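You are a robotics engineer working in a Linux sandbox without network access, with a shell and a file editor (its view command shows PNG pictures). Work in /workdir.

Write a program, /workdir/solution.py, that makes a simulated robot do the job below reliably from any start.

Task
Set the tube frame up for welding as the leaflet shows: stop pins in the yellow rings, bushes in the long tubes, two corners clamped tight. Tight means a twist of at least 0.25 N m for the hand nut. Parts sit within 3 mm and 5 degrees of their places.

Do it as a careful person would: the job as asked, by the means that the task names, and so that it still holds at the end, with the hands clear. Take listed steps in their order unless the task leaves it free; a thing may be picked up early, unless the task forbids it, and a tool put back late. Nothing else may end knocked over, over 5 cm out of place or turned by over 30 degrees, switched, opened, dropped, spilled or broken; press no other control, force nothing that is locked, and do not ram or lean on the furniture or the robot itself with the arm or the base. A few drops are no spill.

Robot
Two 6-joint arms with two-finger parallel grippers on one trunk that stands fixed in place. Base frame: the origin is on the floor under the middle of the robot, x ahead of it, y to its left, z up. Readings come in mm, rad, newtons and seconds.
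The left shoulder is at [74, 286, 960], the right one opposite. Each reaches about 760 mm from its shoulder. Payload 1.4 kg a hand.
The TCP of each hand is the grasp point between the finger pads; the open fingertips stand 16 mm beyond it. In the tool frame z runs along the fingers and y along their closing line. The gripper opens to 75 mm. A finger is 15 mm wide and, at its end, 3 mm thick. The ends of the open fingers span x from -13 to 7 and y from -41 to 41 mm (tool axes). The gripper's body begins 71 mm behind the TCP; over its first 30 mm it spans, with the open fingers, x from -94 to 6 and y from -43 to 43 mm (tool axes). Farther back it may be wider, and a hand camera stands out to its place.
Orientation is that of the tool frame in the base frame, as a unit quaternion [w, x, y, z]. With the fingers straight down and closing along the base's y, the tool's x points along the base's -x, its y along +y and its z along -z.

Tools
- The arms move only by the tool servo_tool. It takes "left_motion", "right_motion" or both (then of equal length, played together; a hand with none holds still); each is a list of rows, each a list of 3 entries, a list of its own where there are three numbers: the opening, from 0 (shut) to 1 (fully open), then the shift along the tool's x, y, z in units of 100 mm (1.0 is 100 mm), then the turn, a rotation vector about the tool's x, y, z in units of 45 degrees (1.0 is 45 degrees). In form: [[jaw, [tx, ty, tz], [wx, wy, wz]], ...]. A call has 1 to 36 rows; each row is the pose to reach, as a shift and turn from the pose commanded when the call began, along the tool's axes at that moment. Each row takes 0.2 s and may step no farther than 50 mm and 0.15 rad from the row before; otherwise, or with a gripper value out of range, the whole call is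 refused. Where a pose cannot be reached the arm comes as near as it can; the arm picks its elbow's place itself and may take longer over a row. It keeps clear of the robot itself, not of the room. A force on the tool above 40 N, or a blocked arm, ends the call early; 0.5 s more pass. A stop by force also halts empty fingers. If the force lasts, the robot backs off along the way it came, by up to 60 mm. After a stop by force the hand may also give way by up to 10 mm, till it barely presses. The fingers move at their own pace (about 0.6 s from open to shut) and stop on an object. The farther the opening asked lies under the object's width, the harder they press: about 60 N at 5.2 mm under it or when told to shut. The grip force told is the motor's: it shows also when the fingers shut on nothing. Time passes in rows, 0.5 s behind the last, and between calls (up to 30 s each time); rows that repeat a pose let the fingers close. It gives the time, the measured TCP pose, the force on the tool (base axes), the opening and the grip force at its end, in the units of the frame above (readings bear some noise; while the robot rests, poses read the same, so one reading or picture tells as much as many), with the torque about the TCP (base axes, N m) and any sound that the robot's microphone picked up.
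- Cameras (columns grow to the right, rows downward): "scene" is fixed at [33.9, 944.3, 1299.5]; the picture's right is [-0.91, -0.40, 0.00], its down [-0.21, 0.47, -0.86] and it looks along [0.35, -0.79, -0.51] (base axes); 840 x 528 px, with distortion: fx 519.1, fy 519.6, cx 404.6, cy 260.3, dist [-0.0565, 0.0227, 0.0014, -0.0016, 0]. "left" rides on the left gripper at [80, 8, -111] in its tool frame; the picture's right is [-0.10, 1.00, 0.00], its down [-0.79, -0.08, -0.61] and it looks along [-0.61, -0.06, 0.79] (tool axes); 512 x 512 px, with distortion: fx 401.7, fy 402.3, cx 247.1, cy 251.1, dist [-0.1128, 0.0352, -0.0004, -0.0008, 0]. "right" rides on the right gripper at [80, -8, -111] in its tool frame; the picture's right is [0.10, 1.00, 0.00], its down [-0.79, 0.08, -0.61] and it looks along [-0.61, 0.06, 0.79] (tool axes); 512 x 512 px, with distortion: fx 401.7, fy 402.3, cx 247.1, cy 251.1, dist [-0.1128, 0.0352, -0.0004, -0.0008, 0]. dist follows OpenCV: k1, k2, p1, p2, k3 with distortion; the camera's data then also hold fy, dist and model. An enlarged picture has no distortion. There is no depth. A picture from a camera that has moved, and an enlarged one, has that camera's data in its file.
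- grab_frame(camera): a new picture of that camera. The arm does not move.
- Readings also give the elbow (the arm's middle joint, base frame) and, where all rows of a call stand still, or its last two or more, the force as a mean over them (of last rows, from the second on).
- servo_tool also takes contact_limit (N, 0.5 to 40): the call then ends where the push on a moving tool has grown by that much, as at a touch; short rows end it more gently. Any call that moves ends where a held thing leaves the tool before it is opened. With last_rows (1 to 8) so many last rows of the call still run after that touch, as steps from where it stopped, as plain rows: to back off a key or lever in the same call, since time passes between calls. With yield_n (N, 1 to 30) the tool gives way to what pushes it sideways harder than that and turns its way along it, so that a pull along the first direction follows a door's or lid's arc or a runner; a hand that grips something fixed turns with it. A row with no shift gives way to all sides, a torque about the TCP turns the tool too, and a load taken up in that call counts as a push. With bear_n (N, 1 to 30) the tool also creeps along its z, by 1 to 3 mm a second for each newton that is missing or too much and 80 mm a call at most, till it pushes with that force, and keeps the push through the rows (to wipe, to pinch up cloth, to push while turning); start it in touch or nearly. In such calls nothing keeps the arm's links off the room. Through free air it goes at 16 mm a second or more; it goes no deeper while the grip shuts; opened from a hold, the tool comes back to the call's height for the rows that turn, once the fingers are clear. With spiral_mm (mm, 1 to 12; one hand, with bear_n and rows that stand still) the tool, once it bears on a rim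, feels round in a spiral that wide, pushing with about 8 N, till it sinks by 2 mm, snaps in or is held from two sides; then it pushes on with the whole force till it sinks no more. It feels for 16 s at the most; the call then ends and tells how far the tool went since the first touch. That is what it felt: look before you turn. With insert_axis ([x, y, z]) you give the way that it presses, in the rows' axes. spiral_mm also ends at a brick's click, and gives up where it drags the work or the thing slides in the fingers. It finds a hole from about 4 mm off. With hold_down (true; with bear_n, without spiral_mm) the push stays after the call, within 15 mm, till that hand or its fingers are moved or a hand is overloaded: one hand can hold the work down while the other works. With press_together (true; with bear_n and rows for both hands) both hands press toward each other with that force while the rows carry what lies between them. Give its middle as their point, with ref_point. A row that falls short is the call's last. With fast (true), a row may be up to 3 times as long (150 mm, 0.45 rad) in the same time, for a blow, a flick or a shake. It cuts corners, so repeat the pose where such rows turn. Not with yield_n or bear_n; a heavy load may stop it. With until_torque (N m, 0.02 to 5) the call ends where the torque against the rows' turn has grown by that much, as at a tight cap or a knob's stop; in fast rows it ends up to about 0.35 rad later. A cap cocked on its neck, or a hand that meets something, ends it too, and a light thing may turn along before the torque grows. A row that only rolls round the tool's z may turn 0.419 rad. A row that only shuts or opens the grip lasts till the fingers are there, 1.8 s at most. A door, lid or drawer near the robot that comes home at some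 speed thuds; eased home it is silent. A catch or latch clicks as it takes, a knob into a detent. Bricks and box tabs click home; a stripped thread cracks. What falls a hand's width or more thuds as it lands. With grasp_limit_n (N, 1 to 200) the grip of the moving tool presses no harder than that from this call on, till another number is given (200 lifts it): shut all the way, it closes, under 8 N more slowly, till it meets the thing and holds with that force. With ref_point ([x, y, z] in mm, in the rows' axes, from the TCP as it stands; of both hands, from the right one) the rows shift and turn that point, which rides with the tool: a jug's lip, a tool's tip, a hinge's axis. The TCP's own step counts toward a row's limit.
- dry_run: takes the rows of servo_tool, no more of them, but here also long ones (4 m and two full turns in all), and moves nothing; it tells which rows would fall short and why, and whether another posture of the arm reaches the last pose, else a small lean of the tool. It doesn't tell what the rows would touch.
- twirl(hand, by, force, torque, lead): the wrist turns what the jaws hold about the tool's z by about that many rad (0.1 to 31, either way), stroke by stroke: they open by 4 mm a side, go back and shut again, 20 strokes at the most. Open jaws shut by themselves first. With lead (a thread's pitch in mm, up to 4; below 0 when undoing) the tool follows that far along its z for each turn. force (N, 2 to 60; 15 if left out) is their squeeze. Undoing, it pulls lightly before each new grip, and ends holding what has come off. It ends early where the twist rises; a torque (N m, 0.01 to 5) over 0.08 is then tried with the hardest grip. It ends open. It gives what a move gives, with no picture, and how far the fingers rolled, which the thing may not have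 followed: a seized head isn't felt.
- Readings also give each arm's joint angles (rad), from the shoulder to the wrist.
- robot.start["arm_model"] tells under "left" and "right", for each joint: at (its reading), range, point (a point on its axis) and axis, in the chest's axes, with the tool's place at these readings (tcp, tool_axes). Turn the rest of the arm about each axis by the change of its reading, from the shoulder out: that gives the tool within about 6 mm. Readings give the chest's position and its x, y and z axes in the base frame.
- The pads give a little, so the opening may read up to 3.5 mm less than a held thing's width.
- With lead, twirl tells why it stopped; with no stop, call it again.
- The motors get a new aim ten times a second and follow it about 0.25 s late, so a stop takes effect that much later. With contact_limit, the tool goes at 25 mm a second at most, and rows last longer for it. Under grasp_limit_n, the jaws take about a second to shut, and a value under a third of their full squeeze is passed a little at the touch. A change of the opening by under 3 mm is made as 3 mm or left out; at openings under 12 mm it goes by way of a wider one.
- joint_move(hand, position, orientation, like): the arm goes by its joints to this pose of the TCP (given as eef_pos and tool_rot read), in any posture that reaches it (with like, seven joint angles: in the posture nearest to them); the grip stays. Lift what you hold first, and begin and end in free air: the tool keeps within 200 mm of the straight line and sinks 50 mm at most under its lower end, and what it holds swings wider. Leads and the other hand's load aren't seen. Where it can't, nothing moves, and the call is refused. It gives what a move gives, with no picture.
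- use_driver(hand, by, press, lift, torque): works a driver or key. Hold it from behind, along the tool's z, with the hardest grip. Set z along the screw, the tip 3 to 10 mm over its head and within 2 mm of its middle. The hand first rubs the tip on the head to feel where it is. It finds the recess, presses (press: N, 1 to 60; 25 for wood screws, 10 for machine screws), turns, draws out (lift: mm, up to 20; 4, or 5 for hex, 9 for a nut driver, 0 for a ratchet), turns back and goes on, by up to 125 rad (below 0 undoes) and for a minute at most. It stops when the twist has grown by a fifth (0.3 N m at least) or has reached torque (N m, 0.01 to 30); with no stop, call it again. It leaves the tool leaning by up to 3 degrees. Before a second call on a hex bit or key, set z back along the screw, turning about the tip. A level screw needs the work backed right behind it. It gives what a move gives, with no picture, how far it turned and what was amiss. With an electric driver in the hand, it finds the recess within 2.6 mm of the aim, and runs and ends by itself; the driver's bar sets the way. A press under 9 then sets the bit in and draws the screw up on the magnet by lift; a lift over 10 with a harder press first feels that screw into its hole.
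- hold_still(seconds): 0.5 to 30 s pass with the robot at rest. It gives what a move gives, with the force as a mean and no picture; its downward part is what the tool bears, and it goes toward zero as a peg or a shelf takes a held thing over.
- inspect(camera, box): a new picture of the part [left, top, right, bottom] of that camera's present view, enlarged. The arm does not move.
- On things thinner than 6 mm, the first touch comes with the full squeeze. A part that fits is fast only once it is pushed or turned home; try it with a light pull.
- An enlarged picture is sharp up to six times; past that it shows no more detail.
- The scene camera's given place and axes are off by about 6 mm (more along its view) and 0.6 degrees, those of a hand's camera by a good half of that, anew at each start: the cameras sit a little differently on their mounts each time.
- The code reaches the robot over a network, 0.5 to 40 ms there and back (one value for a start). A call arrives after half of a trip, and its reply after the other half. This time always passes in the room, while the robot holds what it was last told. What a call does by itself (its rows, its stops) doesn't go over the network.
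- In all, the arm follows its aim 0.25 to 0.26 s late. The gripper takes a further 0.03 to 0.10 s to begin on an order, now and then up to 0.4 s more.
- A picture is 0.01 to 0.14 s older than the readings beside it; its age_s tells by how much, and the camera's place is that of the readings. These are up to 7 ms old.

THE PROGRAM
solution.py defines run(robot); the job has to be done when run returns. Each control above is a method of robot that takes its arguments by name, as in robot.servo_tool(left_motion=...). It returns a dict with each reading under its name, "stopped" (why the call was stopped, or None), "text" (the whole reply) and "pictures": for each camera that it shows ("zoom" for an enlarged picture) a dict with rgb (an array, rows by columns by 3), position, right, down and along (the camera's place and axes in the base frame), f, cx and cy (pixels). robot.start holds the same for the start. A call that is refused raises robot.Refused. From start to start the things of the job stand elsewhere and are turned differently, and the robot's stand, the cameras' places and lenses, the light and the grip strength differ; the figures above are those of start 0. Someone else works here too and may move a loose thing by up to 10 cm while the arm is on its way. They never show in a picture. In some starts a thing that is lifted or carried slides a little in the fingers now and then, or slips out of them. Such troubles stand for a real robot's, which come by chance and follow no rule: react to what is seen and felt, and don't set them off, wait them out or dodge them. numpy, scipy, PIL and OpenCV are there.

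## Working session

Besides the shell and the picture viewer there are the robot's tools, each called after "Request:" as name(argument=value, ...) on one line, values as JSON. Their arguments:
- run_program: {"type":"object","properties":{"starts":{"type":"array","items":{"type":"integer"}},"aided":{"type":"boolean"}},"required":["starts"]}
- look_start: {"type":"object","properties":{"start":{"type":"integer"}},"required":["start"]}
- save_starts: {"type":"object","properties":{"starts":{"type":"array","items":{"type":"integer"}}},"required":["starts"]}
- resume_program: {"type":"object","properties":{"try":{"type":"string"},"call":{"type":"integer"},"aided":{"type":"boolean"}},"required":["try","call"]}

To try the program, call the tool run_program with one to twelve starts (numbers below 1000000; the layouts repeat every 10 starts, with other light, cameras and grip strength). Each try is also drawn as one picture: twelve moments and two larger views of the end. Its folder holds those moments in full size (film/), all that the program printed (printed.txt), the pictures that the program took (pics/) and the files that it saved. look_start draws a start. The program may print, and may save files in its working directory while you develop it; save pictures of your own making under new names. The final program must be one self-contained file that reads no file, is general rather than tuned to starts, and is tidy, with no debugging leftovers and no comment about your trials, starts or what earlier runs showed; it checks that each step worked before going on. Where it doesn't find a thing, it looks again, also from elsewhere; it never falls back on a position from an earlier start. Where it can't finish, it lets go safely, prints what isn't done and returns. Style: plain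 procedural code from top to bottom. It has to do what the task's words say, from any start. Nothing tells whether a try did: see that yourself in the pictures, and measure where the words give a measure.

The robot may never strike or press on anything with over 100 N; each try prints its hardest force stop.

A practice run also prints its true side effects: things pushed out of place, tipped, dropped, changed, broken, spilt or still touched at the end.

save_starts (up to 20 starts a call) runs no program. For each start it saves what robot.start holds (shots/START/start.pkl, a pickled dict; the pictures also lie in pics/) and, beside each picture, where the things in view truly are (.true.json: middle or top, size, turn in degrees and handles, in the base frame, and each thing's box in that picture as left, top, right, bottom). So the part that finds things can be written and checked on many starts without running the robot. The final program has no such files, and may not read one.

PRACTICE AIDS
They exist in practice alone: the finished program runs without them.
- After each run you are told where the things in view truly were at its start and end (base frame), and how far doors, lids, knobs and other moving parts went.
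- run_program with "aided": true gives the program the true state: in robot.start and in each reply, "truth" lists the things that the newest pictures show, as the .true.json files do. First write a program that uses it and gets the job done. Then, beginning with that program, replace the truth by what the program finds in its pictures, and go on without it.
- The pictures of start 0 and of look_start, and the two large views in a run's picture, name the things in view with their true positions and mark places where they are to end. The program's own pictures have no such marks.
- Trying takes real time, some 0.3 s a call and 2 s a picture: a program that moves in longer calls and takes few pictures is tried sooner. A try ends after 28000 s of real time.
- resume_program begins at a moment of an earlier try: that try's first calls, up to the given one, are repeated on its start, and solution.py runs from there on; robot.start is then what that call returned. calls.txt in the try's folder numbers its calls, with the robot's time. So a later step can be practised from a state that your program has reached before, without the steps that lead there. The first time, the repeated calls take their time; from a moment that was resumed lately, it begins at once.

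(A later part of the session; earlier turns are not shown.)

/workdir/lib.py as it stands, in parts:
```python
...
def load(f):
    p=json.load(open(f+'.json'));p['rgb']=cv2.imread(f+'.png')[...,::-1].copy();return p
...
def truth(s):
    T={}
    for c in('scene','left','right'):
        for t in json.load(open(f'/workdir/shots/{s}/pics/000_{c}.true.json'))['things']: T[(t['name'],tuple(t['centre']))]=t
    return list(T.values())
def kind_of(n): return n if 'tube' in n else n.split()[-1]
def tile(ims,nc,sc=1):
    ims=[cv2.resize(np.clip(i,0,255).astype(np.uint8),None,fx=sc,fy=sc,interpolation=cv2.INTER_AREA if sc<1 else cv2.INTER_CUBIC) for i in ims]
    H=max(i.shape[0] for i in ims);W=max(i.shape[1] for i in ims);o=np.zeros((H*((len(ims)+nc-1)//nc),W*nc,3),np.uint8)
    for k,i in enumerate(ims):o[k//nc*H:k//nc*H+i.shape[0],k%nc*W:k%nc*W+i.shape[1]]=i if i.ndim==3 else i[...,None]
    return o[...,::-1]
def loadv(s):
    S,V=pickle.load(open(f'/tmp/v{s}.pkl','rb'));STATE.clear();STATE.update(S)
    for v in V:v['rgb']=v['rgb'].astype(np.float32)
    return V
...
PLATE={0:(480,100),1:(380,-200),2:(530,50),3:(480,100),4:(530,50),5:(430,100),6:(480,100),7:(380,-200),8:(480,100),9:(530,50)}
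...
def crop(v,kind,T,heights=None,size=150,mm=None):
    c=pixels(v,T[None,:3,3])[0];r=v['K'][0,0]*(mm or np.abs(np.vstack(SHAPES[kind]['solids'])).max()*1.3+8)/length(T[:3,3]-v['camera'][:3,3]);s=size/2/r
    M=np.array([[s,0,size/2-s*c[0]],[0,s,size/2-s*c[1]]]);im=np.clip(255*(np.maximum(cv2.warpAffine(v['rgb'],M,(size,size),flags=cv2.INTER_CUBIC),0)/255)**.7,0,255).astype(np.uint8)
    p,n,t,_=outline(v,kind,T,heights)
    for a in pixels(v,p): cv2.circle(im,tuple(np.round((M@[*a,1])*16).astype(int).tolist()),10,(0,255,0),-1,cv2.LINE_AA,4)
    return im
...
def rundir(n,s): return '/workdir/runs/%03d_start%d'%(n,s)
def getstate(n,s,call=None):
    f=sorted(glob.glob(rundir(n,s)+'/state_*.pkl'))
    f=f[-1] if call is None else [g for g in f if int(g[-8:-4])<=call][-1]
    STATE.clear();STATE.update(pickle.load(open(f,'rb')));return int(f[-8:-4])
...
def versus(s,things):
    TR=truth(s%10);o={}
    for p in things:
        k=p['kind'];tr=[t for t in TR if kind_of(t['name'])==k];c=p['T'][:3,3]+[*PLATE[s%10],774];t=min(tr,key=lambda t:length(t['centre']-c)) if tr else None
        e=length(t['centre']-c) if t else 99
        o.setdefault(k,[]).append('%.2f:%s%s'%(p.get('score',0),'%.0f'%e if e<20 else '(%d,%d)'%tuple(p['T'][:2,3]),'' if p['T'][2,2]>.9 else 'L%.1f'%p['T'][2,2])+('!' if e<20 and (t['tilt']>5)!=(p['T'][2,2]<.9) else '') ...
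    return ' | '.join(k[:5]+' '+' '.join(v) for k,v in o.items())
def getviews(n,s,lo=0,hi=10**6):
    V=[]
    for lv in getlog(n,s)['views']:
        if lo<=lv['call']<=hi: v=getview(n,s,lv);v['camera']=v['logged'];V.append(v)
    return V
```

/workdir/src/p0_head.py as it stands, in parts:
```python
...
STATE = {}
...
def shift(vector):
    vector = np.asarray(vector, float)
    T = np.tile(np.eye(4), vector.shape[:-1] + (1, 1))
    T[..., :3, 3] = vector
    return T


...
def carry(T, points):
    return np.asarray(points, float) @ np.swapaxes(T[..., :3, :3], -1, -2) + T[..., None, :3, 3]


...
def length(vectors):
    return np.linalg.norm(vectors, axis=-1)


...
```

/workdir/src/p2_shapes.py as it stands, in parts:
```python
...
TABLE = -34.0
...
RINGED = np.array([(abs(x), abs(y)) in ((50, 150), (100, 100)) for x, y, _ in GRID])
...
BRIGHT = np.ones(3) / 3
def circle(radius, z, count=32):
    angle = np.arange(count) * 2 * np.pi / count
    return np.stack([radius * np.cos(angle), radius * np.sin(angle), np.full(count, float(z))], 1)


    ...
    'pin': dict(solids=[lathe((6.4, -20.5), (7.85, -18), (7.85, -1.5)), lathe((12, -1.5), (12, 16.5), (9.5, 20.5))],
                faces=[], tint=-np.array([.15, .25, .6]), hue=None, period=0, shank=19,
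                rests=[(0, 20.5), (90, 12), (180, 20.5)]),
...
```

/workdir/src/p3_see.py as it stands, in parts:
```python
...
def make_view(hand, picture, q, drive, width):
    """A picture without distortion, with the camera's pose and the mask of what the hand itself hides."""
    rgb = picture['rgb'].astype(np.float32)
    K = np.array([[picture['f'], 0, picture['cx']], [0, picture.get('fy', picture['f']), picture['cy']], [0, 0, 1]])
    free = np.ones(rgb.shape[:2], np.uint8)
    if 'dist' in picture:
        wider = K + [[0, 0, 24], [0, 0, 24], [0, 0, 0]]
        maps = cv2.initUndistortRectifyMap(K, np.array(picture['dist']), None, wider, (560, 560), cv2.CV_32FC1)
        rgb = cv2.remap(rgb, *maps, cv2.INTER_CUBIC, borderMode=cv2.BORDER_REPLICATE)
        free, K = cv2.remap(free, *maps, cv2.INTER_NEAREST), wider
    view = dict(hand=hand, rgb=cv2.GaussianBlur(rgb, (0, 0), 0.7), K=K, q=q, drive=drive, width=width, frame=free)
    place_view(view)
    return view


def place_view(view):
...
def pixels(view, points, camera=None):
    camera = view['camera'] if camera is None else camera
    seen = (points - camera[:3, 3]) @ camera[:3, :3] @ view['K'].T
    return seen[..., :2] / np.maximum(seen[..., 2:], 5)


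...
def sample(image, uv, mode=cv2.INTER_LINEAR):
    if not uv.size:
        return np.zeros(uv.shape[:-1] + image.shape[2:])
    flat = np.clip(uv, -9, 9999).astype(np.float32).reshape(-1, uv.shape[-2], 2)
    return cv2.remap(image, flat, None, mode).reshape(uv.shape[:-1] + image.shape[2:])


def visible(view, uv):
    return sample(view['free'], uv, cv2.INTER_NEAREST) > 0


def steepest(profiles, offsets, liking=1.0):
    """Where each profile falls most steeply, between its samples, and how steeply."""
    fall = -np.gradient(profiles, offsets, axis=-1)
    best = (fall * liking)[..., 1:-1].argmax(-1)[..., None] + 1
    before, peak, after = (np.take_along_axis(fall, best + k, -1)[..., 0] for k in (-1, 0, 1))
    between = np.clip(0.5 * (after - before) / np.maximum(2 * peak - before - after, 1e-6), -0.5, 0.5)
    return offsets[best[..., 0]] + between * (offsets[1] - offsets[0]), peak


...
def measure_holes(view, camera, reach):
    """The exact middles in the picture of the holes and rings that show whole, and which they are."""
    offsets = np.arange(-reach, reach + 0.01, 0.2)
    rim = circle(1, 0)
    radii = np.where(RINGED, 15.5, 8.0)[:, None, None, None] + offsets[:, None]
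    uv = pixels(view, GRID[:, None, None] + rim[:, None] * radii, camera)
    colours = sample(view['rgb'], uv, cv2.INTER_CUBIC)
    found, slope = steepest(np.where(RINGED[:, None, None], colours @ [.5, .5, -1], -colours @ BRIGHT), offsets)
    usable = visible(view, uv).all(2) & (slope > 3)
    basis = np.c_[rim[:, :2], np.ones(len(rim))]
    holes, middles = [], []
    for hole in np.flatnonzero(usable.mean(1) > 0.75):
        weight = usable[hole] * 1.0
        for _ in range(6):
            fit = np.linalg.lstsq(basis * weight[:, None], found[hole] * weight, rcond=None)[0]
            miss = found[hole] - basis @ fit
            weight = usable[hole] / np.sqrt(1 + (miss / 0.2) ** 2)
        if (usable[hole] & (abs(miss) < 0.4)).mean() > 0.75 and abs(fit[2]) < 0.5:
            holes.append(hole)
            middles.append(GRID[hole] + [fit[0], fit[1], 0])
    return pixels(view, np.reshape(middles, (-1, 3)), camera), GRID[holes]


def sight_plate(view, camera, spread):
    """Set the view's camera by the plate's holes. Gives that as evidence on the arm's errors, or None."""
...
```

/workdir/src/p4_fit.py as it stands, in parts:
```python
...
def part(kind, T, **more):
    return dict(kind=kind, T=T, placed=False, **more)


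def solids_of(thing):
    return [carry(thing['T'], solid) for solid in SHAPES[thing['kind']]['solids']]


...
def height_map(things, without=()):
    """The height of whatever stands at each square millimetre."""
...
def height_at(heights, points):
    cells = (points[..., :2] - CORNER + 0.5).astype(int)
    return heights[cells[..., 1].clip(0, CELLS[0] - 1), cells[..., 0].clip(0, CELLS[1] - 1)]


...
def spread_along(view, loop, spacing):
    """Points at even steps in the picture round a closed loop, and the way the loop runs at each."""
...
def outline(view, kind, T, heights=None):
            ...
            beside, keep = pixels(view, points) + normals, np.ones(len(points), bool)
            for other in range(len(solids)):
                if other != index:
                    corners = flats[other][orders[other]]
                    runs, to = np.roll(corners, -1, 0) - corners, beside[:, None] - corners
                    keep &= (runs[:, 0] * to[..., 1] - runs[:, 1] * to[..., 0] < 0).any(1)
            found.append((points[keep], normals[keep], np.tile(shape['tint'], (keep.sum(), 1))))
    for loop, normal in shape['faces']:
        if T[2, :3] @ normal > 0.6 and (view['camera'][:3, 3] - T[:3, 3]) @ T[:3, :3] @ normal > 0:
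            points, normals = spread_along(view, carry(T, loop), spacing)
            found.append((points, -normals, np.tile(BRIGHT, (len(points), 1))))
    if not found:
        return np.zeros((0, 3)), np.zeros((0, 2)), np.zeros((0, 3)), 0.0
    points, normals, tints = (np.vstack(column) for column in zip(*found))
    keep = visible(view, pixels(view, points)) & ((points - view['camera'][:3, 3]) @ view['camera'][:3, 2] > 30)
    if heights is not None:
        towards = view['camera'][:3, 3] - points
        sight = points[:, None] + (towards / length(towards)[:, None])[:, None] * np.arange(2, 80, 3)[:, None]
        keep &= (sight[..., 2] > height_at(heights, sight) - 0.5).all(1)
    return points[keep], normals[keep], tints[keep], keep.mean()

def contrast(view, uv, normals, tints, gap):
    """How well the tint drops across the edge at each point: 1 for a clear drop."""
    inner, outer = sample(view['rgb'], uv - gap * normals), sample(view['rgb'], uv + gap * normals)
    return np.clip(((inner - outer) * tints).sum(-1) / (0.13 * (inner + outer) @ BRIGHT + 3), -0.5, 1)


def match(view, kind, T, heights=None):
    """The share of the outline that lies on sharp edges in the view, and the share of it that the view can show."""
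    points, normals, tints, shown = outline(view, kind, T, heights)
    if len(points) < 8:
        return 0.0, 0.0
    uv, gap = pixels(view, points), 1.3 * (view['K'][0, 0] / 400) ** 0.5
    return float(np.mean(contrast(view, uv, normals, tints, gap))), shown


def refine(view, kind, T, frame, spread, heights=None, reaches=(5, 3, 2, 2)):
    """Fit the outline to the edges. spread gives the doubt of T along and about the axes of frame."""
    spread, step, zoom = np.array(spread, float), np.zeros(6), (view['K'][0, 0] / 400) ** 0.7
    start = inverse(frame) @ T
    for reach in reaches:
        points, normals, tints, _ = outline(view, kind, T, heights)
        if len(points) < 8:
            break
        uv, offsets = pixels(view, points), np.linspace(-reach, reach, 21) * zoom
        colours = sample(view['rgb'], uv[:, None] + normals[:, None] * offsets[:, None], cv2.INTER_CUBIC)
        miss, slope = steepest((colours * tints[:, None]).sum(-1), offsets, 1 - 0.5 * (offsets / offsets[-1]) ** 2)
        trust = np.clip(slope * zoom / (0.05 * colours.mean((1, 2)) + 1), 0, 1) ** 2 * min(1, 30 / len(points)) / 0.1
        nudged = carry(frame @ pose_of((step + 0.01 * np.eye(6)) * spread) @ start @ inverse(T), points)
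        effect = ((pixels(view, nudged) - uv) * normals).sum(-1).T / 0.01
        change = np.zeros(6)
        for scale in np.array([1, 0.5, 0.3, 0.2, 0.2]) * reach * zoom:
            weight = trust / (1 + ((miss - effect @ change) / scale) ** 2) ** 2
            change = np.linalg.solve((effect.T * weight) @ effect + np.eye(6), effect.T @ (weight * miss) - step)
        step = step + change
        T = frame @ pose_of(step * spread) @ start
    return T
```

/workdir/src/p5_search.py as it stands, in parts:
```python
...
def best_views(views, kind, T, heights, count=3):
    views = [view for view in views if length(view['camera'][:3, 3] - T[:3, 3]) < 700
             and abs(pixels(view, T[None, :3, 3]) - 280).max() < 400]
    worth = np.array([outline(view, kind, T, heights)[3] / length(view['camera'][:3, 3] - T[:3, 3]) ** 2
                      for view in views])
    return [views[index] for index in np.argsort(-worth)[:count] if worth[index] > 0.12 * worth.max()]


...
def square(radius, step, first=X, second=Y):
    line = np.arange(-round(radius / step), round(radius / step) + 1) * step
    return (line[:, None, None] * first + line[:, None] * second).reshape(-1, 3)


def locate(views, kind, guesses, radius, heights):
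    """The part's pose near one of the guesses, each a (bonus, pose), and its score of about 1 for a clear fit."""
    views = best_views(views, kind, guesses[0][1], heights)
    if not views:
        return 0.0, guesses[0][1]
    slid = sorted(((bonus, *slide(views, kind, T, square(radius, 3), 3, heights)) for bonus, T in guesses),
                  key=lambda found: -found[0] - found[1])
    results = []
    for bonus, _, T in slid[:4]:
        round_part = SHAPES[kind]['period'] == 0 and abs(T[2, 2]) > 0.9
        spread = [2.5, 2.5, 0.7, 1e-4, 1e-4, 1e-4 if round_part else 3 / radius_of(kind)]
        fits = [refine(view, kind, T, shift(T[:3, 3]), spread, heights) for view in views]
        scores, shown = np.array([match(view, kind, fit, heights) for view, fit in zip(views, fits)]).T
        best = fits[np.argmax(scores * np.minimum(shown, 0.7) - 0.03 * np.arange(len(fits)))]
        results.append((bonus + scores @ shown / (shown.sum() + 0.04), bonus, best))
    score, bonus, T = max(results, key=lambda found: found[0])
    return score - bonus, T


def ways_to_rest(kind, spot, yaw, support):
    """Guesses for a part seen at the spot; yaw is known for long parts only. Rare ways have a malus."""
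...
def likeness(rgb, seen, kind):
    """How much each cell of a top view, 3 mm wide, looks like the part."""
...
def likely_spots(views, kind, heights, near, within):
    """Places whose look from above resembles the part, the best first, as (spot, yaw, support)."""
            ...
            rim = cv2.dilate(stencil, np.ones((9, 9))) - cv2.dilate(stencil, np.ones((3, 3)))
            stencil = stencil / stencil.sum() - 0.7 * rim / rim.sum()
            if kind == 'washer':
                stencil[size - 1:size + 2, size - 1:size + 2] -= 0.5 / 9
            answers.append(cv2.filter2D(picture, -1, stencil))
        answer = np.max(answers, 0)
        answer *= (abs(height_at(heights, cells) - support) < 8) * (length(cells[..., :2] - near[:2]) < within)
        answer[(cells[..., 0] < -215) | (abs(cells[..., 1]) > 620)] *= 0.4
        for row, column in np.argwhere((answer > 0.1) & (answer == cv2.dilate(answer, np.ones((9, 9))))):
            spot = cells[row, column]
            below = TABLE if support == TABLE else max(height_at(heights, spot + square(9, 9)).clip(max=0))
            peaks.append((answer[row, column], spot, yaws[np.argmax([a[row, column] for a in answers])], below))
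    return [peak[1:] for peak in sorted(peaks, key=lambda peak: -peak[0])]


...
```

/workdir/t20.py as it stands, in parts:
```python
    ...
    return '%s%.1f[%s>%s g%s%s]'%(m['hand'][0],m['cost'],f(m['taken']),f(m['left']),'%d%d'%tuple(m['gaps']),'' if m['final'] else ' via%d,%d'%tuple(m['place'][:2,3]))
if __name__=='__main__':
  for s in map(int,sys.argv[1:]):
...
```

View /tmp/m.png

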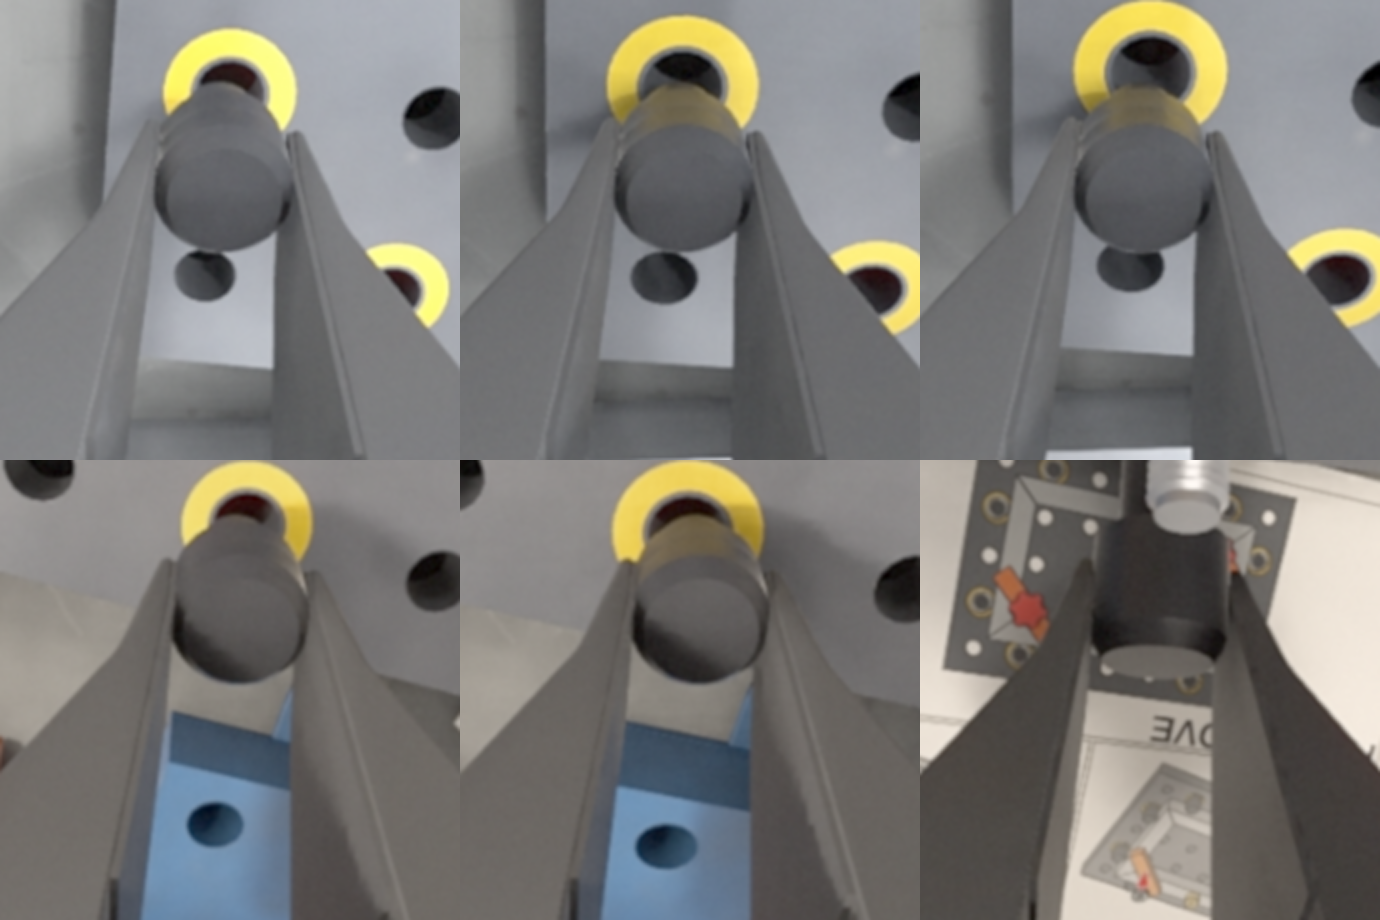

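```bash
cd /workdir; cat t23.py; cat > t42.py <<'E'
from lib import *
# cache survey views
for n,s in [(9,0),(9,1),(18,21),(18,23),(18,24),(18,25),(18,27),(18,28)]:
    c=int(sorted(glob.glob(rundir(n,s)+'/state_*.pkl'))[0][-8:-4]); getstate(n,s,c)
    V=getviews(n,s,0,c)
    for v in V:
        place_view(v); sight_plate(v,v['camera'],0.7)
    print(s,c,len(V),versus(s,STATE['things']))
    for v in V: v['rgb']=v['rgb'].astype(np.float16)
    pickle.dump((dict(STATE),V),open(f'/tmp/v{s}.pkl','wb'))
E
python3 t42.py
```

```text
from lib import *
n=int(sys.argv[1])
for s in map(int,sys.argv[2:]):
    getstate(n,s,130);V=getviews(n,s,0,130);STATE['things']=STATE['things'][:1];t0=time.time();D=[]
    for rep in range(2):
        for k in PARTS:
            if missing(k): D=discover(V,k,missing(k),np.zeros(3),np.inf);print(k,'missing',missing(k),versus(s,D)) if missing(k) else 0
    print(s,versus(s,STATE['things']),'%.0fs'%(time.time()-t0))
    STATE['table']=cv2.convexHull(np.float32([t['T'][:2,3] for t in STATE['things']]+list(GRID[:,:2])))
    pickle.dump(dict(STATE),open(f'/workdir/st{s}.pkl','wb'))
0 86 38 leafl 0.81:(163,-12) | rack 0.97:(95,-339) | long  0.98:1 0.95:1 | short 0.98:2 0.97:1 | bar 0.99:(-84,-282) 0.98:2 | nut 0.99:(-156,-402) 0.98:(-177,-265) | bush 0.99:3 0.96:3L0.2 | washe 0.99:(28,-408) 0.90:3 | pin 0.97:2 0.96:3 0.95:3L-0.0 0.89:1 0.85:2 0.84:2 0.83:2 0.83:3L-0.0
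1 83 38 leafl 0.93:(223,51) | rack 0.96:(95,-339) | long  0.98:1 0.98:2 | short 0.98:2 0.97:2 | bar 0.98:2 0.98:(-7,-372) | nut 0.99:(-154,-268) 0.95:(-148,-195) | bush 0.98:4 0.95:2 | washe 0.99:2 | pin 0.99:3 0.97:2 0.93:2 0.91:3 0.88:1
21 107 48 leafl 0.95:(220,51) | rack 0.94:(95,-339) | long  0.98:1 0.98:1 | short 0.97:1 0.97:1 | bar 0.95:1 0.95:(-7,-370) | nut 0.96:(-149,-196) 0.98:(-154,-268) | bush 0.98:1 0.96:1 | washe 0.99:1 0.99:(-20,-203) | pin 0.90:1 0.97:1 0.90:0 0.99:0 0.95:1 0.81:1 0.94:1
23 117 52 leafl 0.94:(223,24) | rack 0.95:(95,-340) | long  0.95:1 0.90:1 | short 0.97:1 0.95:1 | bar 0.99:(-32,-257) 0.99:1 | nut 0.99:(-155,-183) 0.99:(-133,-400) | bush 0.99:2 0.99:1 | washe 0.83:(-185,-306) 0.99:1 | pin 0.95:1 0.89:1 0.99:2 0.90:1 0.84:1 0.83:1L0.0
24 112 48 leafl 0.88:(178,57) | rack 0.94:(95,-339) | long  0.98:1 0.96:1 | short 0.97:1 0.97:1 | bar 0.94:(-62,-276) 0.98:1 | nut 0.99:(31,-213) 0.99:(-114,-478) | bush 0.97:1 0.99:1 | washe 0.99:1 0.98:(-112,-294) | pin 0.90:1 0.93:1 0.95:0 0.99:1 0.99:1 0.92:0 0.98:0
25 121 54 leafl 0.92:(181,42) | rack 0.96:(96,-340) | long  0.97:2 0.97:1 | short 0.98:1 0.98:2 | bar 0.98:(-64,-223) 0.96:1 | nut 0.99:(-15,-469) 0.98:(-152,-45) | bush 0.98:1 0.94:0L0.2 | washe 0.99:2 0.99:(-35,-313) | pin 0.97:3 0.92:1 0.97:0 0.98:1 0.93:0 0.98:1
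27 114 50 leafl 0.94:(232,-21) | rack 0.93:(95,-339) | long  0.98:1 0.98:0 | short 0.98:1 0.97:1 | bar 0.97:1 0.91:(334,-338) | nut 0.98:(-186,-286) 0.98:(-84,-517) | bush 0.99:2 0.88:1 | washe 0.95:1 0.93:(245,-330) | pin 0.99:1 0.95:2 0.90:1 0.99:4 0.83:2 0.99:1 0.95:1
28 121 54 leafl 0.86:(181,3) | rack 0.93:(94,-339) | long  0.98:1 0.98:0 | short 0.97:2 0.97:1 | bar 0.99:(80,-554) 0.98:0 | nut 0.99:(-193,-335) 0.98:(-163,-149) | bush 0.99:1 0.97:1 | washe 0.99:1 0.83:(302,-294) | pin 0.90:1 0.92:0 0.90:0 0.82:0 0.95:2
```

```bash
cd /workdir; cat > t43.py <<'E'
from lib import *
def true_pins(s):
    o=[]
    for t in truth(s%10):
        if kind_of(t['name'])=='pin':
            c=np.array(t['centre'])-[*PLATE[s%10],774]
            o.append((c,t['tilt']>5,t['yaw']))
    return o
if __name__=='__main__':
  ims=[]
  for s in (1,21,23,24,25,27,28):
    V=loadv(s); H=height_map(STATE['things'])
    sp=likely_spots(V,'pin',H,np.zeros(3),np.inf)
    for c,ly,yaw in true_pins(s):
        if min(length(t['T'][:2,3]-c[:2]) for t in STATE['things'] if t['kind']=='pin')<12: continue
        rank=[i for i,p in enumerate(sp) if length(p[0][:2]-c[:2])<25]
        sc,T=locate(V,'pin',ways_to_rest('pin',c,0,TABLE if c[2]<-10 else -4),9,H)
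        print(s,c,ly,'rank',rank,'score %.2f'%sc,(T[:3,3]-c).round(1),T[2,2].round(1))
        for v in best_views(V,'pin',shift(c),H)[:2]:
            im=crop(v,'pin',T,H,size=140,mm=36); cv2.putText(im,str(s),(2,12),0,.45,(255,255,0)); ims.append(im)
  cv2.imwrite('/tmp/m.png',tile(ims,8))
E
python3 t43.py
```

```text
1 [-164. -125.  -14.] False rank [25] score 0.70 [-0.  -1.1  0.2] 1.0
1 [ -20. -316.  -14.] False rank [24] score 0.84 [1.  0.4 0.4] 1.0
1 [  17. -330.  -22.] True rank [40] score 0.40 [ 1.4 -4.  -0. ] 0.0
21 [  17. -330.  -22.] True rank [33] score 0.61 [-1.  -0.5 -1.1] 0.0
23 [  30. -403.  -14.] False rank [] score 0.45 [ 1.5  0.2 -0.3] 1.0
23 [  54. -495.  -22.] True rank [3] score 0.65 [ 0.8 -0.9 -0.8] 0.0
24 [ -73. -202.  -14.] False rank [7] score 0.47 [ 0.  -0.1  0.1] 1.0
25 [  19. -318.  -14.] False rank [0] score 0.59 [0.1 0.2 0.4] 1.0
25 [  16. -239.  -14.] False rank [1] score 0.75 [-0.   0.4  0. ] 1.0
27 [-133. -194.  -14.] False rank [0] score 0.71 [1.  0.1 0.4] 1.0
28 [ -55. -202.  -14.] False rank [4] score 0.41 [11.5 -2.4 -8.2] 0.0
28 [-179. -441.  -14.] False rank [0] score 0.61 [ 0.1 -0.  -0.2] 1.0
28 [  34. -381.  -14.] False rank [2] score 0.40 [ 0.5 -0.8  0.5] 1.0
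```

View /tmp/m.png

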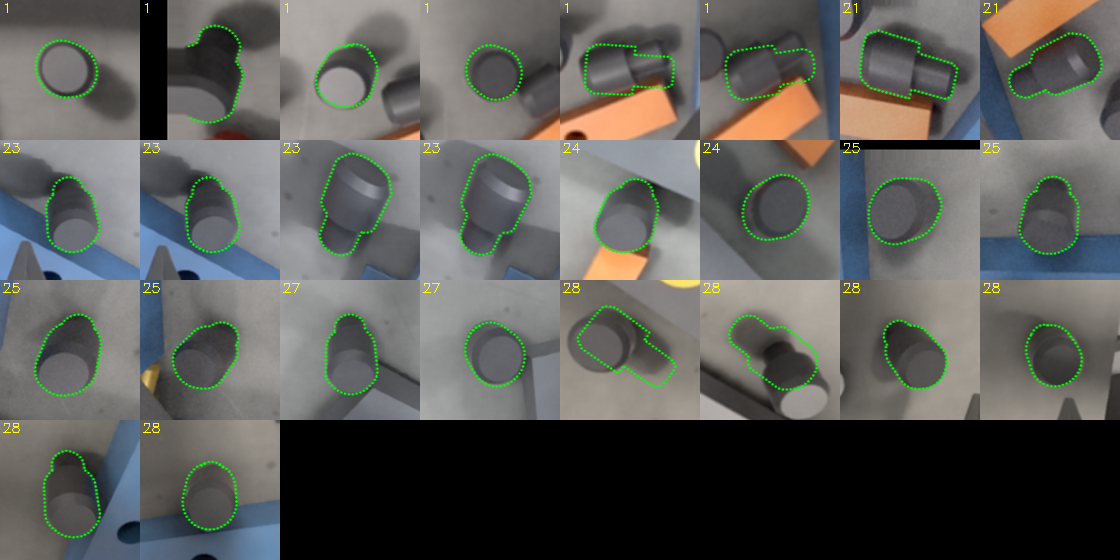

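```bash
cd /workdir; cp -r src old/src_018; python3 - <<'E'
import re
p='/workdir/src/p4_fit.py'; s=open(p).read()
a=s.index('def contrast('); b=s.index('def match(')
s=s[:a]+'''def fall(steps, tints):
    """Colour steps as drops of their tints; where the tint is nil, a step of any kind counts."""
    return np.where(tints.any(-1), (steps * tints).sum(-1), length(steps) / 3 ** 0.5)


def contrast(view, uv, normals, tints, gap):
    """How clear an edge of the right kind and direction lies at each point, from -0.5 to 1."""
    inner, outer = sample(view['rgb'], uv - gap * normals), sample(view['rgb'], uv + gap * normals)
    drop, light = fall(inner - outer, tints), (inner + outer) @ BRIGHT / 2
    if tints.any():
        return np.clip(drop / (0.26 * light + 3), -0.5, 1)
    runs = gap * normals[:, ::-1] * [1, -1]
    along = fall(sample(view['rgb'], uv - runs) - sample(view['rgb'], uv + runs), tints)
    return np.clip((drop ** 2 - P[0] * along ** 2) / (drop ** 2 + (P[1] * view['grain'] + P[2] * light) ** 2), P[3], 1)
P = [2.5, 1.0, 0.02, -0.5]


'''+s[b:]
s=s.replace('''        if T[2, :3] @ normal > 0.6 and (view['camera'][:3, 3] - T[:3, 3]) @ T[:3, :3] @ normal > 0:
            points, normals = spread_along(view, carry(T, loop), spacing)
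            found.append((points, -normals, np.tile(BRIGHT, (len(points), 1))))
''','''        towards = view['camera'][:3, 3] - carry(T, loop).mean(0)
        if (kind == 'pin' or T[2, :3] @ normal > 0.6) and towards @ T[:3, :3] @ normal > 0.1 * length(towards):
            points, normals = spread_along(view, carry(T, loop), spacing)
            found.append((points, -normals, np.tile(BRIGHT * (kind != 'pin'), (len(points), 1))))
''')
s=s.replace('''miss, slope = steepest((colours * tints[:, None]).sum(-1), offsets, 1 - 0.5 * (offsets / offsets[-1]) ** 2)''','''slopes = fall(-np.gradient(colours, offsets, axis=1), tints[:, None])
        miss, slope = steepest(slopes, offsets, 1 - 0.5 * (offsets / offsets[-1]) ** 2)''').replace('slopes = fall','falls = fall').replace('steepest(slopes,','steepest(falls,')
open(p,'w').write(s)
p='/workdir/src/p3_see.py'; s=open(p).read()
s=s.replace('''def steepest(profiles, offsets, liking=1.0):
    """Where each profile falls most steeply, between its samples, and how steeply."""
    fall = -np.gradient(profiles, offsets, axis=-1)
    best = (fall * liking)[..., 1:-1].argmax(-1)[..., None] + 1
    before, peak, after = (np.take_along_axis(fall, best + k, -1)[..., 0] for k in (-1, 0, 1))''','''def steepest(falls, offsets, liking=1.0):
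    """Where each row of falls peaks, between its samples, and how high."""
    best = (falls * liking)[..., 1:-1].argmax(-1)[..., None] + 1
    before, peak, after = (np.take_along_axis(falls, best + k, -1)[..., 0] for k in (-1, 0, 1))''')
s=s.replace('''    found, slope = steepest(np.where(RINGED[:, None, None], colours @ [.5, .5, -1], -colours @ BRIGHT), offsets)
''','''    profiles = np.where(RINGED[:, None, None], colours @ [.5, .5, -1], -colours @ BRIGHT)
    found, slope = steepest(-np.gradient(profiles, offsets, axis=-1), offsets)
''')
s=s.replace('''    view = dict(hand=hand, rgb=cv2.GaussianBlur(rgb, (0, 0), 0.7), K=K, q=q, drive=drive, width=width, frame=free)
''','''    rgb = cv2.GaussianBlur(rgb, (0, 0), 0.7)
    grain = np.median(length(rgb[40:-43:3, 40:-40:3] - rgb[43:-40:3, 40:-40:3])) / 3 ** 0.5
    view = dict(hand=hand, rgb=rgb, grain=grain, K=K, q=q, drive=drive, width=width, frame=free)
''')
open(p,'w').write(s)
p='/workdir/src/p2_shapes.py'; s=open(p).read()
s=s.replace("faces=[], tint=-np.array([.15, .25, .6]), hue=None, period=0, shank=19,","faces=[(circle(9.5, 20.5), Z), (circle(6.4, -20.5), -Z)], tint=np.zeros(3), hue=None, period=0, shank=19,")
open(p,'w').write(s)
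E
python3 t42.py >/dev/null
cat > t44.py <<'E'
from t43 import *
for s in map(int,sys.argv[1:]):
    V=loadv(s); STATE['things']=[t for t in STATE['things'] if t['kind']!='pin']; H=height_map(STATE['things']); t0=time.time()
    sp=likely_spots(V,'pin',H,np.zeros(3),np.inf); TP=true_pins(s); R=[]; got={}
    for i,(spot,yaw,sup) in enumerate(sp[:50]):
        sc,T=locate(V,'pin',ways_to_rest('pin',spot,yaw,sup),21,H)
        d=[length(T[:3,3]-c) for c,_,_ in TP]; j=int(np.argmin(d))
        if d[j]<6 and TP[j][1]==(T[2,2]<.5): got[j]=max(got.get(j,(0,0)),(round(sc,2),-i))
        else: R.append((round(sc,2),i,tuple(T[:3,3].round().astype(int).tolist()),round(T[2,2]),int(d[j])))
    print(s,'grain %.1f'%np.median([v['grain'] for v in V]),len(sp),'true',['%.2f#%d%s'%(got[j][0],-got[j][1],'L'*TP[j][1]) if j in got else 'MISS%s'%TP[j][0] for j in range(8)],'%.0fs'%(time.time()-t0)); print('   false',[(float(a),*b) for a,*b in sorted(R,reverse=True)[:4]])
E
(python3 t44.py 0 1 21 23 > /tmp/a.txt &  python3 t44.py 24 25 27 28 > /tmp/b.txt; wait); cat /tmp/a.txt /tmp/b.txt
```

```text
0 grain 1.4 174 true ['0.74#7', '0.74#6', '0.85#0', '0.81#3', '0.78#1', '0.79#2', '0.58#11L', '0.78#8L'] 14s
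   false [(0.65, 33, (-105, 98, -13), 1, 310), (0.65, 22, (145, -554, -14), 1, 90), (0.6, 42, (-111, 476, -22), 0, 685), (0.44, 41, (-115, 473, -22), 0, 682)]
1 grain 1.9 170 true ['0.80#6', '0.79#26', '0.84#1', '0.72#25', '0.77#8', '0.76#0', '0.86#3', '0.57#39L'] 16s
   false [(0.57, 18, (-56, 286, -22), 0, 307), (0.56, 44, (216, -366, -13), 1, 138), (0.49, 46, (94, 218, -22), 0, 163), (0.37, 30, (114, 375, -22), 0, 310)]
21 grain 2.1 171 true ['0.73#4', '0.71#10', '0.87#2', '0.86#8', '0.80#5', '0.80#3', '0.90#0', '0.48#27L'] 16s
   false [(0.79, 41, (68, 518, -22), 0, 459), (0.57, 34, (52, 498, -22), 0, 443), (0.56, 35, (249, 145, 12), 0, 119), (0.52, 40, (30, 221, -22), 0, 201)]
23 grain 1.7 159 true ['0.76#0', 'MISS[  30. -403.  -14.]', '0.61#37L', '0.78#17', '0.77#8', '0.69#6L', '0.79#3', '0.79#1'] 17s
   false [(0.69, 28, (9, 286, -22), 0, 423), (0.63, 11, (219, -514, -14), 1, 52), (0.56, 45, (394, 218, -22), 0, 371), (0.54, 24, (-99, 285, -22), 0, 479)]
24 grain 1.4 170 true ['0.83#6', '0.73#14', '0.75#3', '0.82#4', '0.76#0', '0.68#1', '0.77#5', '0.75#8'] 16s
   false [(0.67, 10, (-43, 244, -13), -1, 433), (0.54, 33, (94, -459, -22), 0, 118), (0.54, 2, (-51, 290, -22), 0, 473), (0.45, 48, (-107, -476, -22), 0, 112)]
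25 grain 2.0 161 true ['0.71#5', '0.90#4', '0.90#3', '0.80#0', '0.81#14', '0.82#1', '0.68#6', '0.85#2'] 16s
   false [(0.61, 23, (-135, -394, -14), 1, 77), (0.58, 28, (-20, 297, -14), -1, 536), (0.54, 39, (204, 135, 12), 0, 419), (0.52, 20, (68, 299, -22), 0, 540)]
27 grain 1.5 162 true ['0.81#4', '0.73#7', '0.77#6', '0.76#2', '0.83#3', '0.86#5', '0.81#1', '0.86#0'] 16s
   false [(0.55, 12, (208, -275, -13), 1, 65), (0.54, 26, (259, 68, 12), 0, 232), (0.5, 33, (124, -233, -22), 0, 101), (0.5, 28, (263, 70, 12), 0, 235)]
28 grain 1.5 174 true ['0.85#3', '0.80#8', '0.74#0', '0.81#4', '0.81#5', '0.66#1', '0.69#6', '0.74#9'] 17s
   false [(0.68, 23, (-107, -71, -22), 0, 141), (0.64, 32, (-52, -317, -14), 1, 68), (0.57, 47, (110, -169, -22), 0, 168), (0.52, 36, (62, -169, -22), 0, 121)]
```

```bash
cd /workdir; cat > t44.py <<'E'
from t43 import *
ims=[]
for s in map(int,sys.argv[2:]):
    V=loadv(s); STATE['things']=[t for t in STATE['things'] if t['kind']!='pin']; H=height_map(STATE['things']); t0=time.time()
    sp=likely_spots(V,'pin',H,np.zeros(3),np.inf); TP=true_pins(s); R=[]; got={}
    for i,(spot,yaw,sup) in enumerate(sp[:70]):
        sc,T=locate(V,'pin',ways_to_rest('pin',spot,yaw,sup),21,H)
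        sunk=height_at(H,T[:3,3])-np.vstack(solids_of(part('pin',T)))[:,2].min()
        if not -4<sunk<(23 if T[2,2]>.9 and sup>TABLE else 4): continue
        d=[length(T[:3,3]-c) for c,_,_ in TP]; j=int(np.argmin(d))
        if d[j]<6 and TP[j][1]==(T[2,2]<.5):
            if sc>got.get(j,(0,))[0]+.03: got[j]=(round(sc,2),-i,T)
        else: R.append((round(sc,2),i,tuple(T[:3,3].round().astype(int).tolist()),round(T[2,2]),int(d[j]),T))
    R.sort(key=lambda r:-r[0])
    print(s,len(sp),'true',['%.2f#%d%s'%(got[j][0],-got[j][1],'L'*TP[j][1]) if j in got else 'MISS%s'%TP[j][0] for j in range(8)],'%.0fs'%(time.time()-t0)); print('   false',[(float(a),*b[:-1]) for a,*b in R[:4]])
    for sc,T,tag in [(g[0],g[2],'T') for g in got.values() if g[0]<.66]+[(r[0],r[-1],'F') for r in R[:2] if r[0]>.5]:
        for v in best_views(V,'pin',T,H)[:2]:
            im=crop(v,'pin',T,H,size=140,mm=36); cv2.putText(im,'%d %s%.2f'%(s,tag,sc),(2,12),0,.45,(255,255,0)); ims.append(im)
pickle.dump(ims,open('/tmp/ims%s.pkl'%sys.argv[1],'wb'))
E
cat > two.sh <<'E'
(python3 $1 a 0 1 21 23 > /tmp/a.txt 2>&1 &  python3 $1 b 24 25 27 28 > /tmp/b.txt 2>&1; wait); cat /tmp/a.txt /tmp/b.txt
python3 -c "
from lib import *
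ims=pickle.load(open('/tmp/imsa.pkl','rb'))+pickle.load(open('/tmp/imsb.pkl','rb'))
if ims: cv2.imwrite('/tmp/m.png',tile(ims,8))"
E
bash two.sh t44.py
```

```text
0 174 true ['0.74#7', '0.74#6', '0.85#0', '0.81#3', '0.78#1', '0.79#2', '0.58#11L', '0.78#8L'] 21s
   false [(0.37, 47, (89, -103, 1), 1, 212), (0.36, 62, (-249, -514, -22), 0, 194), (0.36, 67, (142, 351, -22), 0, 625), (0.34, 60, (102, 96, 12), 0, 385)]
1 170 true ['0.80#6', '0.79#26', '0.84#1', '0.72#25', '0.77#8', '0.76#0', '0.86#3', '0.57#39L'] 21s
   false [(0.35, 56, (141, -388, -22), 0, 109), (0.26, 11, (-203, -164, -22), 0, 55), (0.23, 57, (229, 113, 12), 0, 85), (0.21, 35, (89, 400, -22), 0, 340)]
21 171 true ['0.73#4', '0.71#10', '0.87#2', '0.86#8', '0.80#5', '0.80#3', '0.90#0', '0.48#27L'] 21s
   false [(0.4, 64, (49, 154, 21), -1, 145), (0.32, 65, (-47, -151, 12), 0, 122), (0.3, 12, (-171, -148, -22), 0, 25), (0.24, 6, (-204, -191, -22), 0, 77)]
23 159 true ['0.76#0', 'MISS[  30. -403.  -14.]', '0.61#37L', '0.78#17', '0.77#8', '0.69#6L', '0.79#3', '0.79#1'] 23s
   false [(0.56, 45, (394, 218, -22), 0, 371), (0.41, 32, (-161, -350, -22), 0, 30), (0.41, 65, (90, -102, 1), 1, 106), (0.35, 67, (174, -223, -22), 0, 30)]
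24 170 true ['0.83#6', '0.73#14', '0.75#3', '0.82#4', '0.76#0', '0.68#1', '0.77#5', '0.75#8'] 23s
   false [(0.47, 58, (97, 105, 1), 1, 350), (0.4, 19, (39, -240, -22), 0, 76), (0.37, 17, (58, -209, -22), 0, 109), (0.36, 63, (106, 103, 12), 0, 354)]
25 161 true ['0.71#5', '0.90#4', '0.90#3', '0.80#0', '0.81#14', '0.82#1', '0.68#6', '0.85#2'] 21s
   false [(0.42, 49, (40, 155, 2), 1, 395), (0.32, 22, (-161, 348, -22), 0, 613), (0.32, 62, (-109, -652, -22), 0, 175), (0.3, 21, (-32, 378, -22), 0, 618)]
27 162 true ['0.81#4', '0.73#7', '0.77#6', '0.76#2', '0.83#3', '0.86#5', '0.81#1', '0.86#0'] 22s
   false [(0.38, 61, (411, -248, -22), 0, 245), (0.29, 68, (132, 54, -22), 0, 192), (0.28, 41, (395, 181, -22), 0, 398), (0.28, 63, (97, -668, -22), 0, 150)]
28 174 true ['0.85#3', '0.80#8', '0.74#0', '0.81#4', '0.81#5', '0.66#1', '0.69#6', '0.74#9'] 21s
   false [(0.5, 69, (364, -65, -22), 0, 315), (0.32, 35, (-47, 149, 12), 0, 351), (0.25, 39, (129, 141, -22), 0, 389), (0.24, 24, (-144, -166, -22), 0, 96)]
```

View /tmp/m.png

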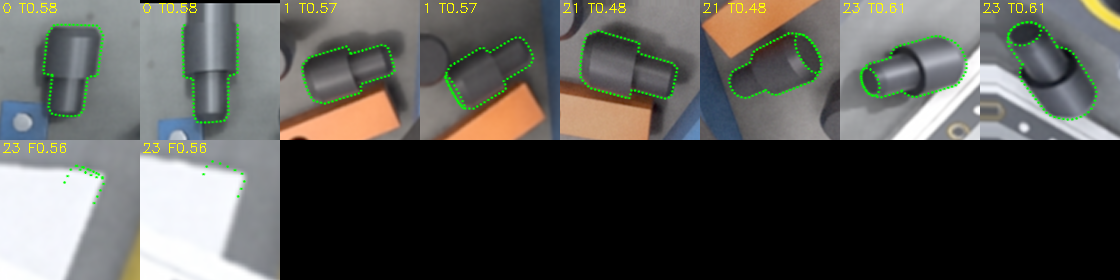

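```bash
cd /workdir; cat > t45.py <<'E'
from t43 import *
def pic(V,z):
    xs, ys = np.arange(-270, 420, 3.0), np.arange(-690, 0, 3.0)
    cells = np.stack(np.broadcast_arrays(xs, ys[:, None], 0.0), -1)
    total,weight,rgb=0,0.02,0
    for view in V:
        uv, ray = pixels(view, cells + z * Z), view['camera'][:3, 3] - cells - z * Z
        seen = visible(view, uv) & (length(ray) < 700)
        if seen.any():
            worth = seen * (300 / length(ray)) ** 3; c=sample(view['rgb'], uv)
            total, weight, rgb = total + worth * likeness(c, seen, 'pin'), weight + worth, rgb+worth[...,None]*c
    return total/weight*400, rgb/weight[...,None]*1.4
ims=[]
for s in (23,21):
    V=loadv(s); a,b=pic(V,TABLE+24); ims+=[b,a]
cv2.imwrite('/tmp/m.png',tile(ims,2,2))
E
python3 t45.py
```

```text
(no output)
```

View /tmp/m.png

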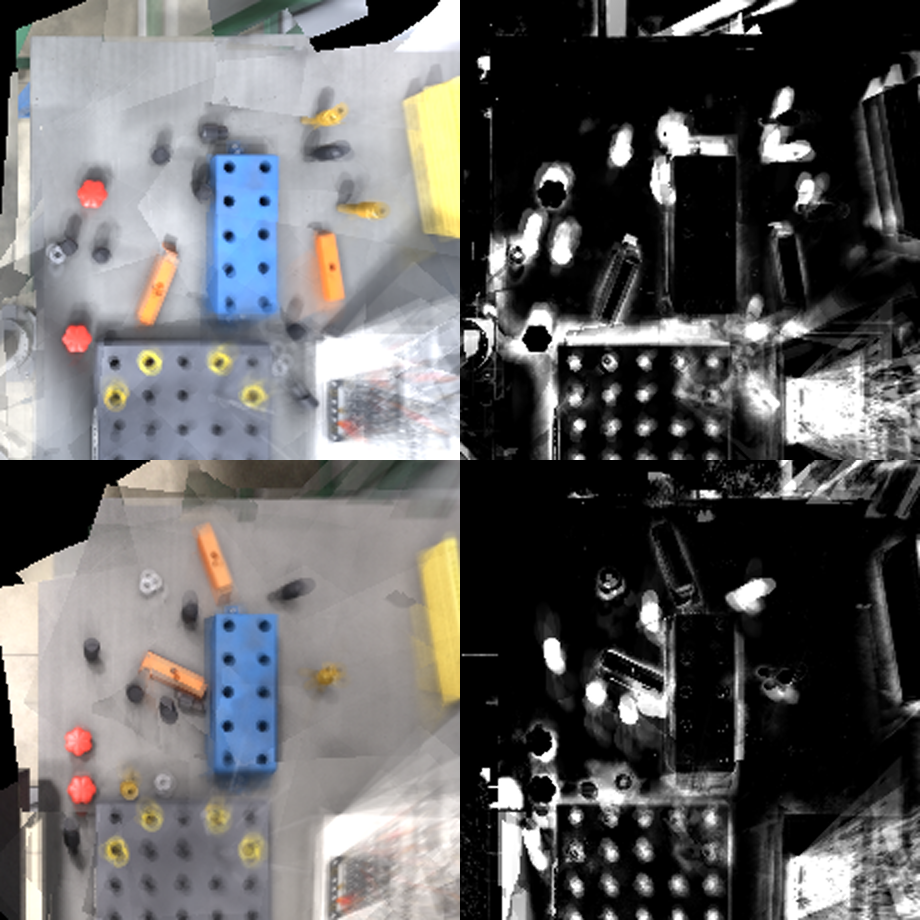

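```bash
cd /workdir; python3 - <<'E'
p='/workdir/src/p5_search.py'; s=open(p).read()
a=s.index("        for row, column in np.argwhere((answer > 0.1)"); b=s.index("    return [peak[1:]")
s=s[:a]+'''        for _ in range(80):
            row, column = np.unravel_index(answer.argmax(), answer.shape)
            spot, worth = cells[row, column], answer[row, column]
            if worth < 0.1:
                break
            below = TABLE if support == TABLE else max(height_at(heights, spot + square(9, 9)).clip(max=0))
            peaks.append((worth, spot, yaws[np.argmax([a[row, column] for a in answers])], below))
            answer[max(0, row - 6):row + 7, max(0, column - 6):column + 7] = 0
'''+s[b:]
s=s.replace("(shown.sum() + 0.04)","(shown.sum() + 0.08)")
open(p,'w').write(s)
p='/workdir/src/p4_fit.py'; s=open(p).read()
s=s.replace("P = [2.5, 1.0, 0.02, -0.5]","import os; P = eval(os.environ.get('P', '[2.5, 1.0, 0.02, -0.5]'))")
open(p,'w').write(s)
E
for P in "[1.5,1.0,0.01,-0.3]" "[1.0,1.5,0.0,-0.3]"; do export P; echo $P; bash two.sh t44.py | sed 's/ true//; s/'"'"'//g' | cut -c1-130; done
```

```text
[1.5,1.0,0.01,-0.3]
0 160 [0.80#7, 0.80#6, 0.88#0, 0.85#3, 0.83#1, 0.84#2, 0.75#14L, 0.83#8L] 20s
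   false [(0.54, 49, (143, 98, -22), 0, 375), (0.38, 22, (18, 265, -22), 0, 506), (0.38, 57, (404, -64, -22), 0, 276), (0.38, 61, 
1 149 [0.84#6, 0.83#31, 0.87#1, 0.78#30, 0.82#9, 0.82#0, 0.88#3, 0.68#60L] 23s
   false [(0.37, 13, (-203, -164, -22), 0, 55), (0.37, 18, (-194, -177, -22), 0, 60), (0.36, 32, (-201, -59, -22), 0, 75), (0.36, 
21 146 [0.80#4, 0.78#11, 0.90#2, 0.88#8, 0.85#5, 0.84#3, 0.92#0, 0.60#46L] 22s
   false [(0.44, 16, (-171, -148, -22), 0, 25), (0.39, 39, (-156, -112, -22), 0, 16), (0.38, 6, (-204, -191, -22), 0, 77), (0.38, 
23 153 [0.82#0, 0.73#30, 0.70#48L, 0.83#18, 0.82#9, 0.76#7L, 0.84#3, 0.84#1] 24s
   false [(0.61, 63, (394, 218, -22), 0, 371), (0.54, 39, (-161, -350, -22), 0, 30), (0.48, 21, (-157, -210, -22), 0, 105), (0.43,
24 149 [0.87#7, 0.79#16, 0.81#3, 0.86#4, 0.82#0, 0.75#1, 0.82#5, 0.81#9] 23s
   false [(0.53, 23, (39, -240, -22), 0, 76), (0.49, 20, (58, -209, -22), 0, 109), (0.49, 29, (-148, 230, -22), 0, 393), (0.46, 15
25 144 [0.78#5, 0.92#4, 0.91#3, 0.84#0, 0.84#16, 0.86#1, 0.74#6, 0.88#2] 23s
   false [(0.47, 27, (-159, 351, -22), 0, 615), (0.45, 60, (-161, 348, -22), 0, 613), (0.44, 24, (-32, 378, -22), 0, 618), (0.44, 
27 140 [0.85#4, 0.79#7, 0.83#6, 0.81#2, 0.87#3, 0.89#5, 0.86#1, 0.89#0] 23s
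   false [(0.49, 16, (79, 456, -22), 0, 598), (0.49, 39, (79, 456, -22), 0, 598), (0.47, 22, (-175, -267, -22), 0, 84), (0.45, 61,
28 148 [0.87#3, 0.84#8, 0.81#0, 0.85#4, 0.85#5, 0.72#1, 0.76#6, 0.80#11] 23s
   false [(0.5, 17, (38, -383, -14), -1, 4), (0.41, 52, (-47, 149, 12), 0, 351), (0.38, 35, (-144, -166, -22), 0, 96), (0.34, 26, 
[1.0,1.5,0.0,-0.3]
0 160 [0.83#7, 0.83#6, 0.90#0, 0.87#3, 0.85#1, 0.87#2, 0.78#14L, 0.85#8L] 21s
   false [(0.44, 57, (403, -64, -22), 0, 276), (0.43, 4, (-6, 228, -22), 0, 464), (0.43, 22, (18, 265, -22), 0, 506), (0.43, 26, (
1 149 [0.86#6, 0.86#31, 0.89#1, 0.81#30, 0.84#9, 0.84#0, 0.90#3, 0.72#60L] 22s
   false [(0.41, 44, (-26, -204, -22), 0, 112), (0.39, 18, (-204, -179, -22), 0, 67), (0.39, 32, (-201, -59, -22), 0, 75), (0.38, 
21 146 [0.82#4, 0.80#11, 0.91#2, 0.89#8, 0.86#5, 0.86#3, 0.92#0, 0.63#46L] 22s
   false [(0.44, 39, (-156, -112, -22), 0, 16), (0.43, 16, (-172, -148, -22), 0, 25), (0.43, 61, (87, 400, -22), 0, 340), (0.39, 1
23 153 [0.85#0, 0.76#30, 0.74#48L, 0.86#18, 0.85#9, 0.80#7L, 0.86#3, 0.86#1] 24s
   false [(0.65, 63, (389, 218, -23), 0, 369), (0.6, 39, (-161, -350, -22), 0, 30), (0.55, 21, (-158, -209, -22), 0, 106), (0.48, 
24 149 [0.89#7, 0.82#16, 0.83#3, 0.88#4, 0.85#0, 0.79#1, 0.85#5, 0.84#9] 24s
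   false [(0.57, 23, (39, -240, -22), 0, 76), (0.54, 20, (58, -209, -22), 0, 109), (0.54, 29, (-152, 229, -22), 0, 391), (0.53, 24
25 144 [0.79#5, 0.92#4, 0.92#3, 0.86#0, 0.86#16, 0.88#1, 0.76#6, 0.89#2] 23s
   false [(0.52, 27, (-159, 351, -22), 0, 615), (0.5, 24, (-32, 378, -22), 0, 618), (0.5, 59, (-32, 378, -22), 0, 618), (0.5, 60, 
27 140 [0.87#4, 0.82#7, 0.86#6, 0.84#2, 0.89#3, 0.91#5, 0.88#1, 0.91#0] 23s
   false [(0.54, 22, (-175, -267, -22), 0, 84), (0.52, 16, (79, 456, -22), 0, 598), (0.52, 39, (79, 456, -22), 0, 598), (0.49, 56,
28 148 [0.89#3, 0.85#8, 0.84#0, 0.86#4, 0.88#5, 0.74#1, 0.79#6, 0.83#11] 24s
   false [(0.45, 52, (-47, 149, 12), 0, 351), (0.42, 58, (130, 158, -22), 0, 404), (0.41, 29, (-194, -345, 8), 0, 78), (0.41, 35, 
```

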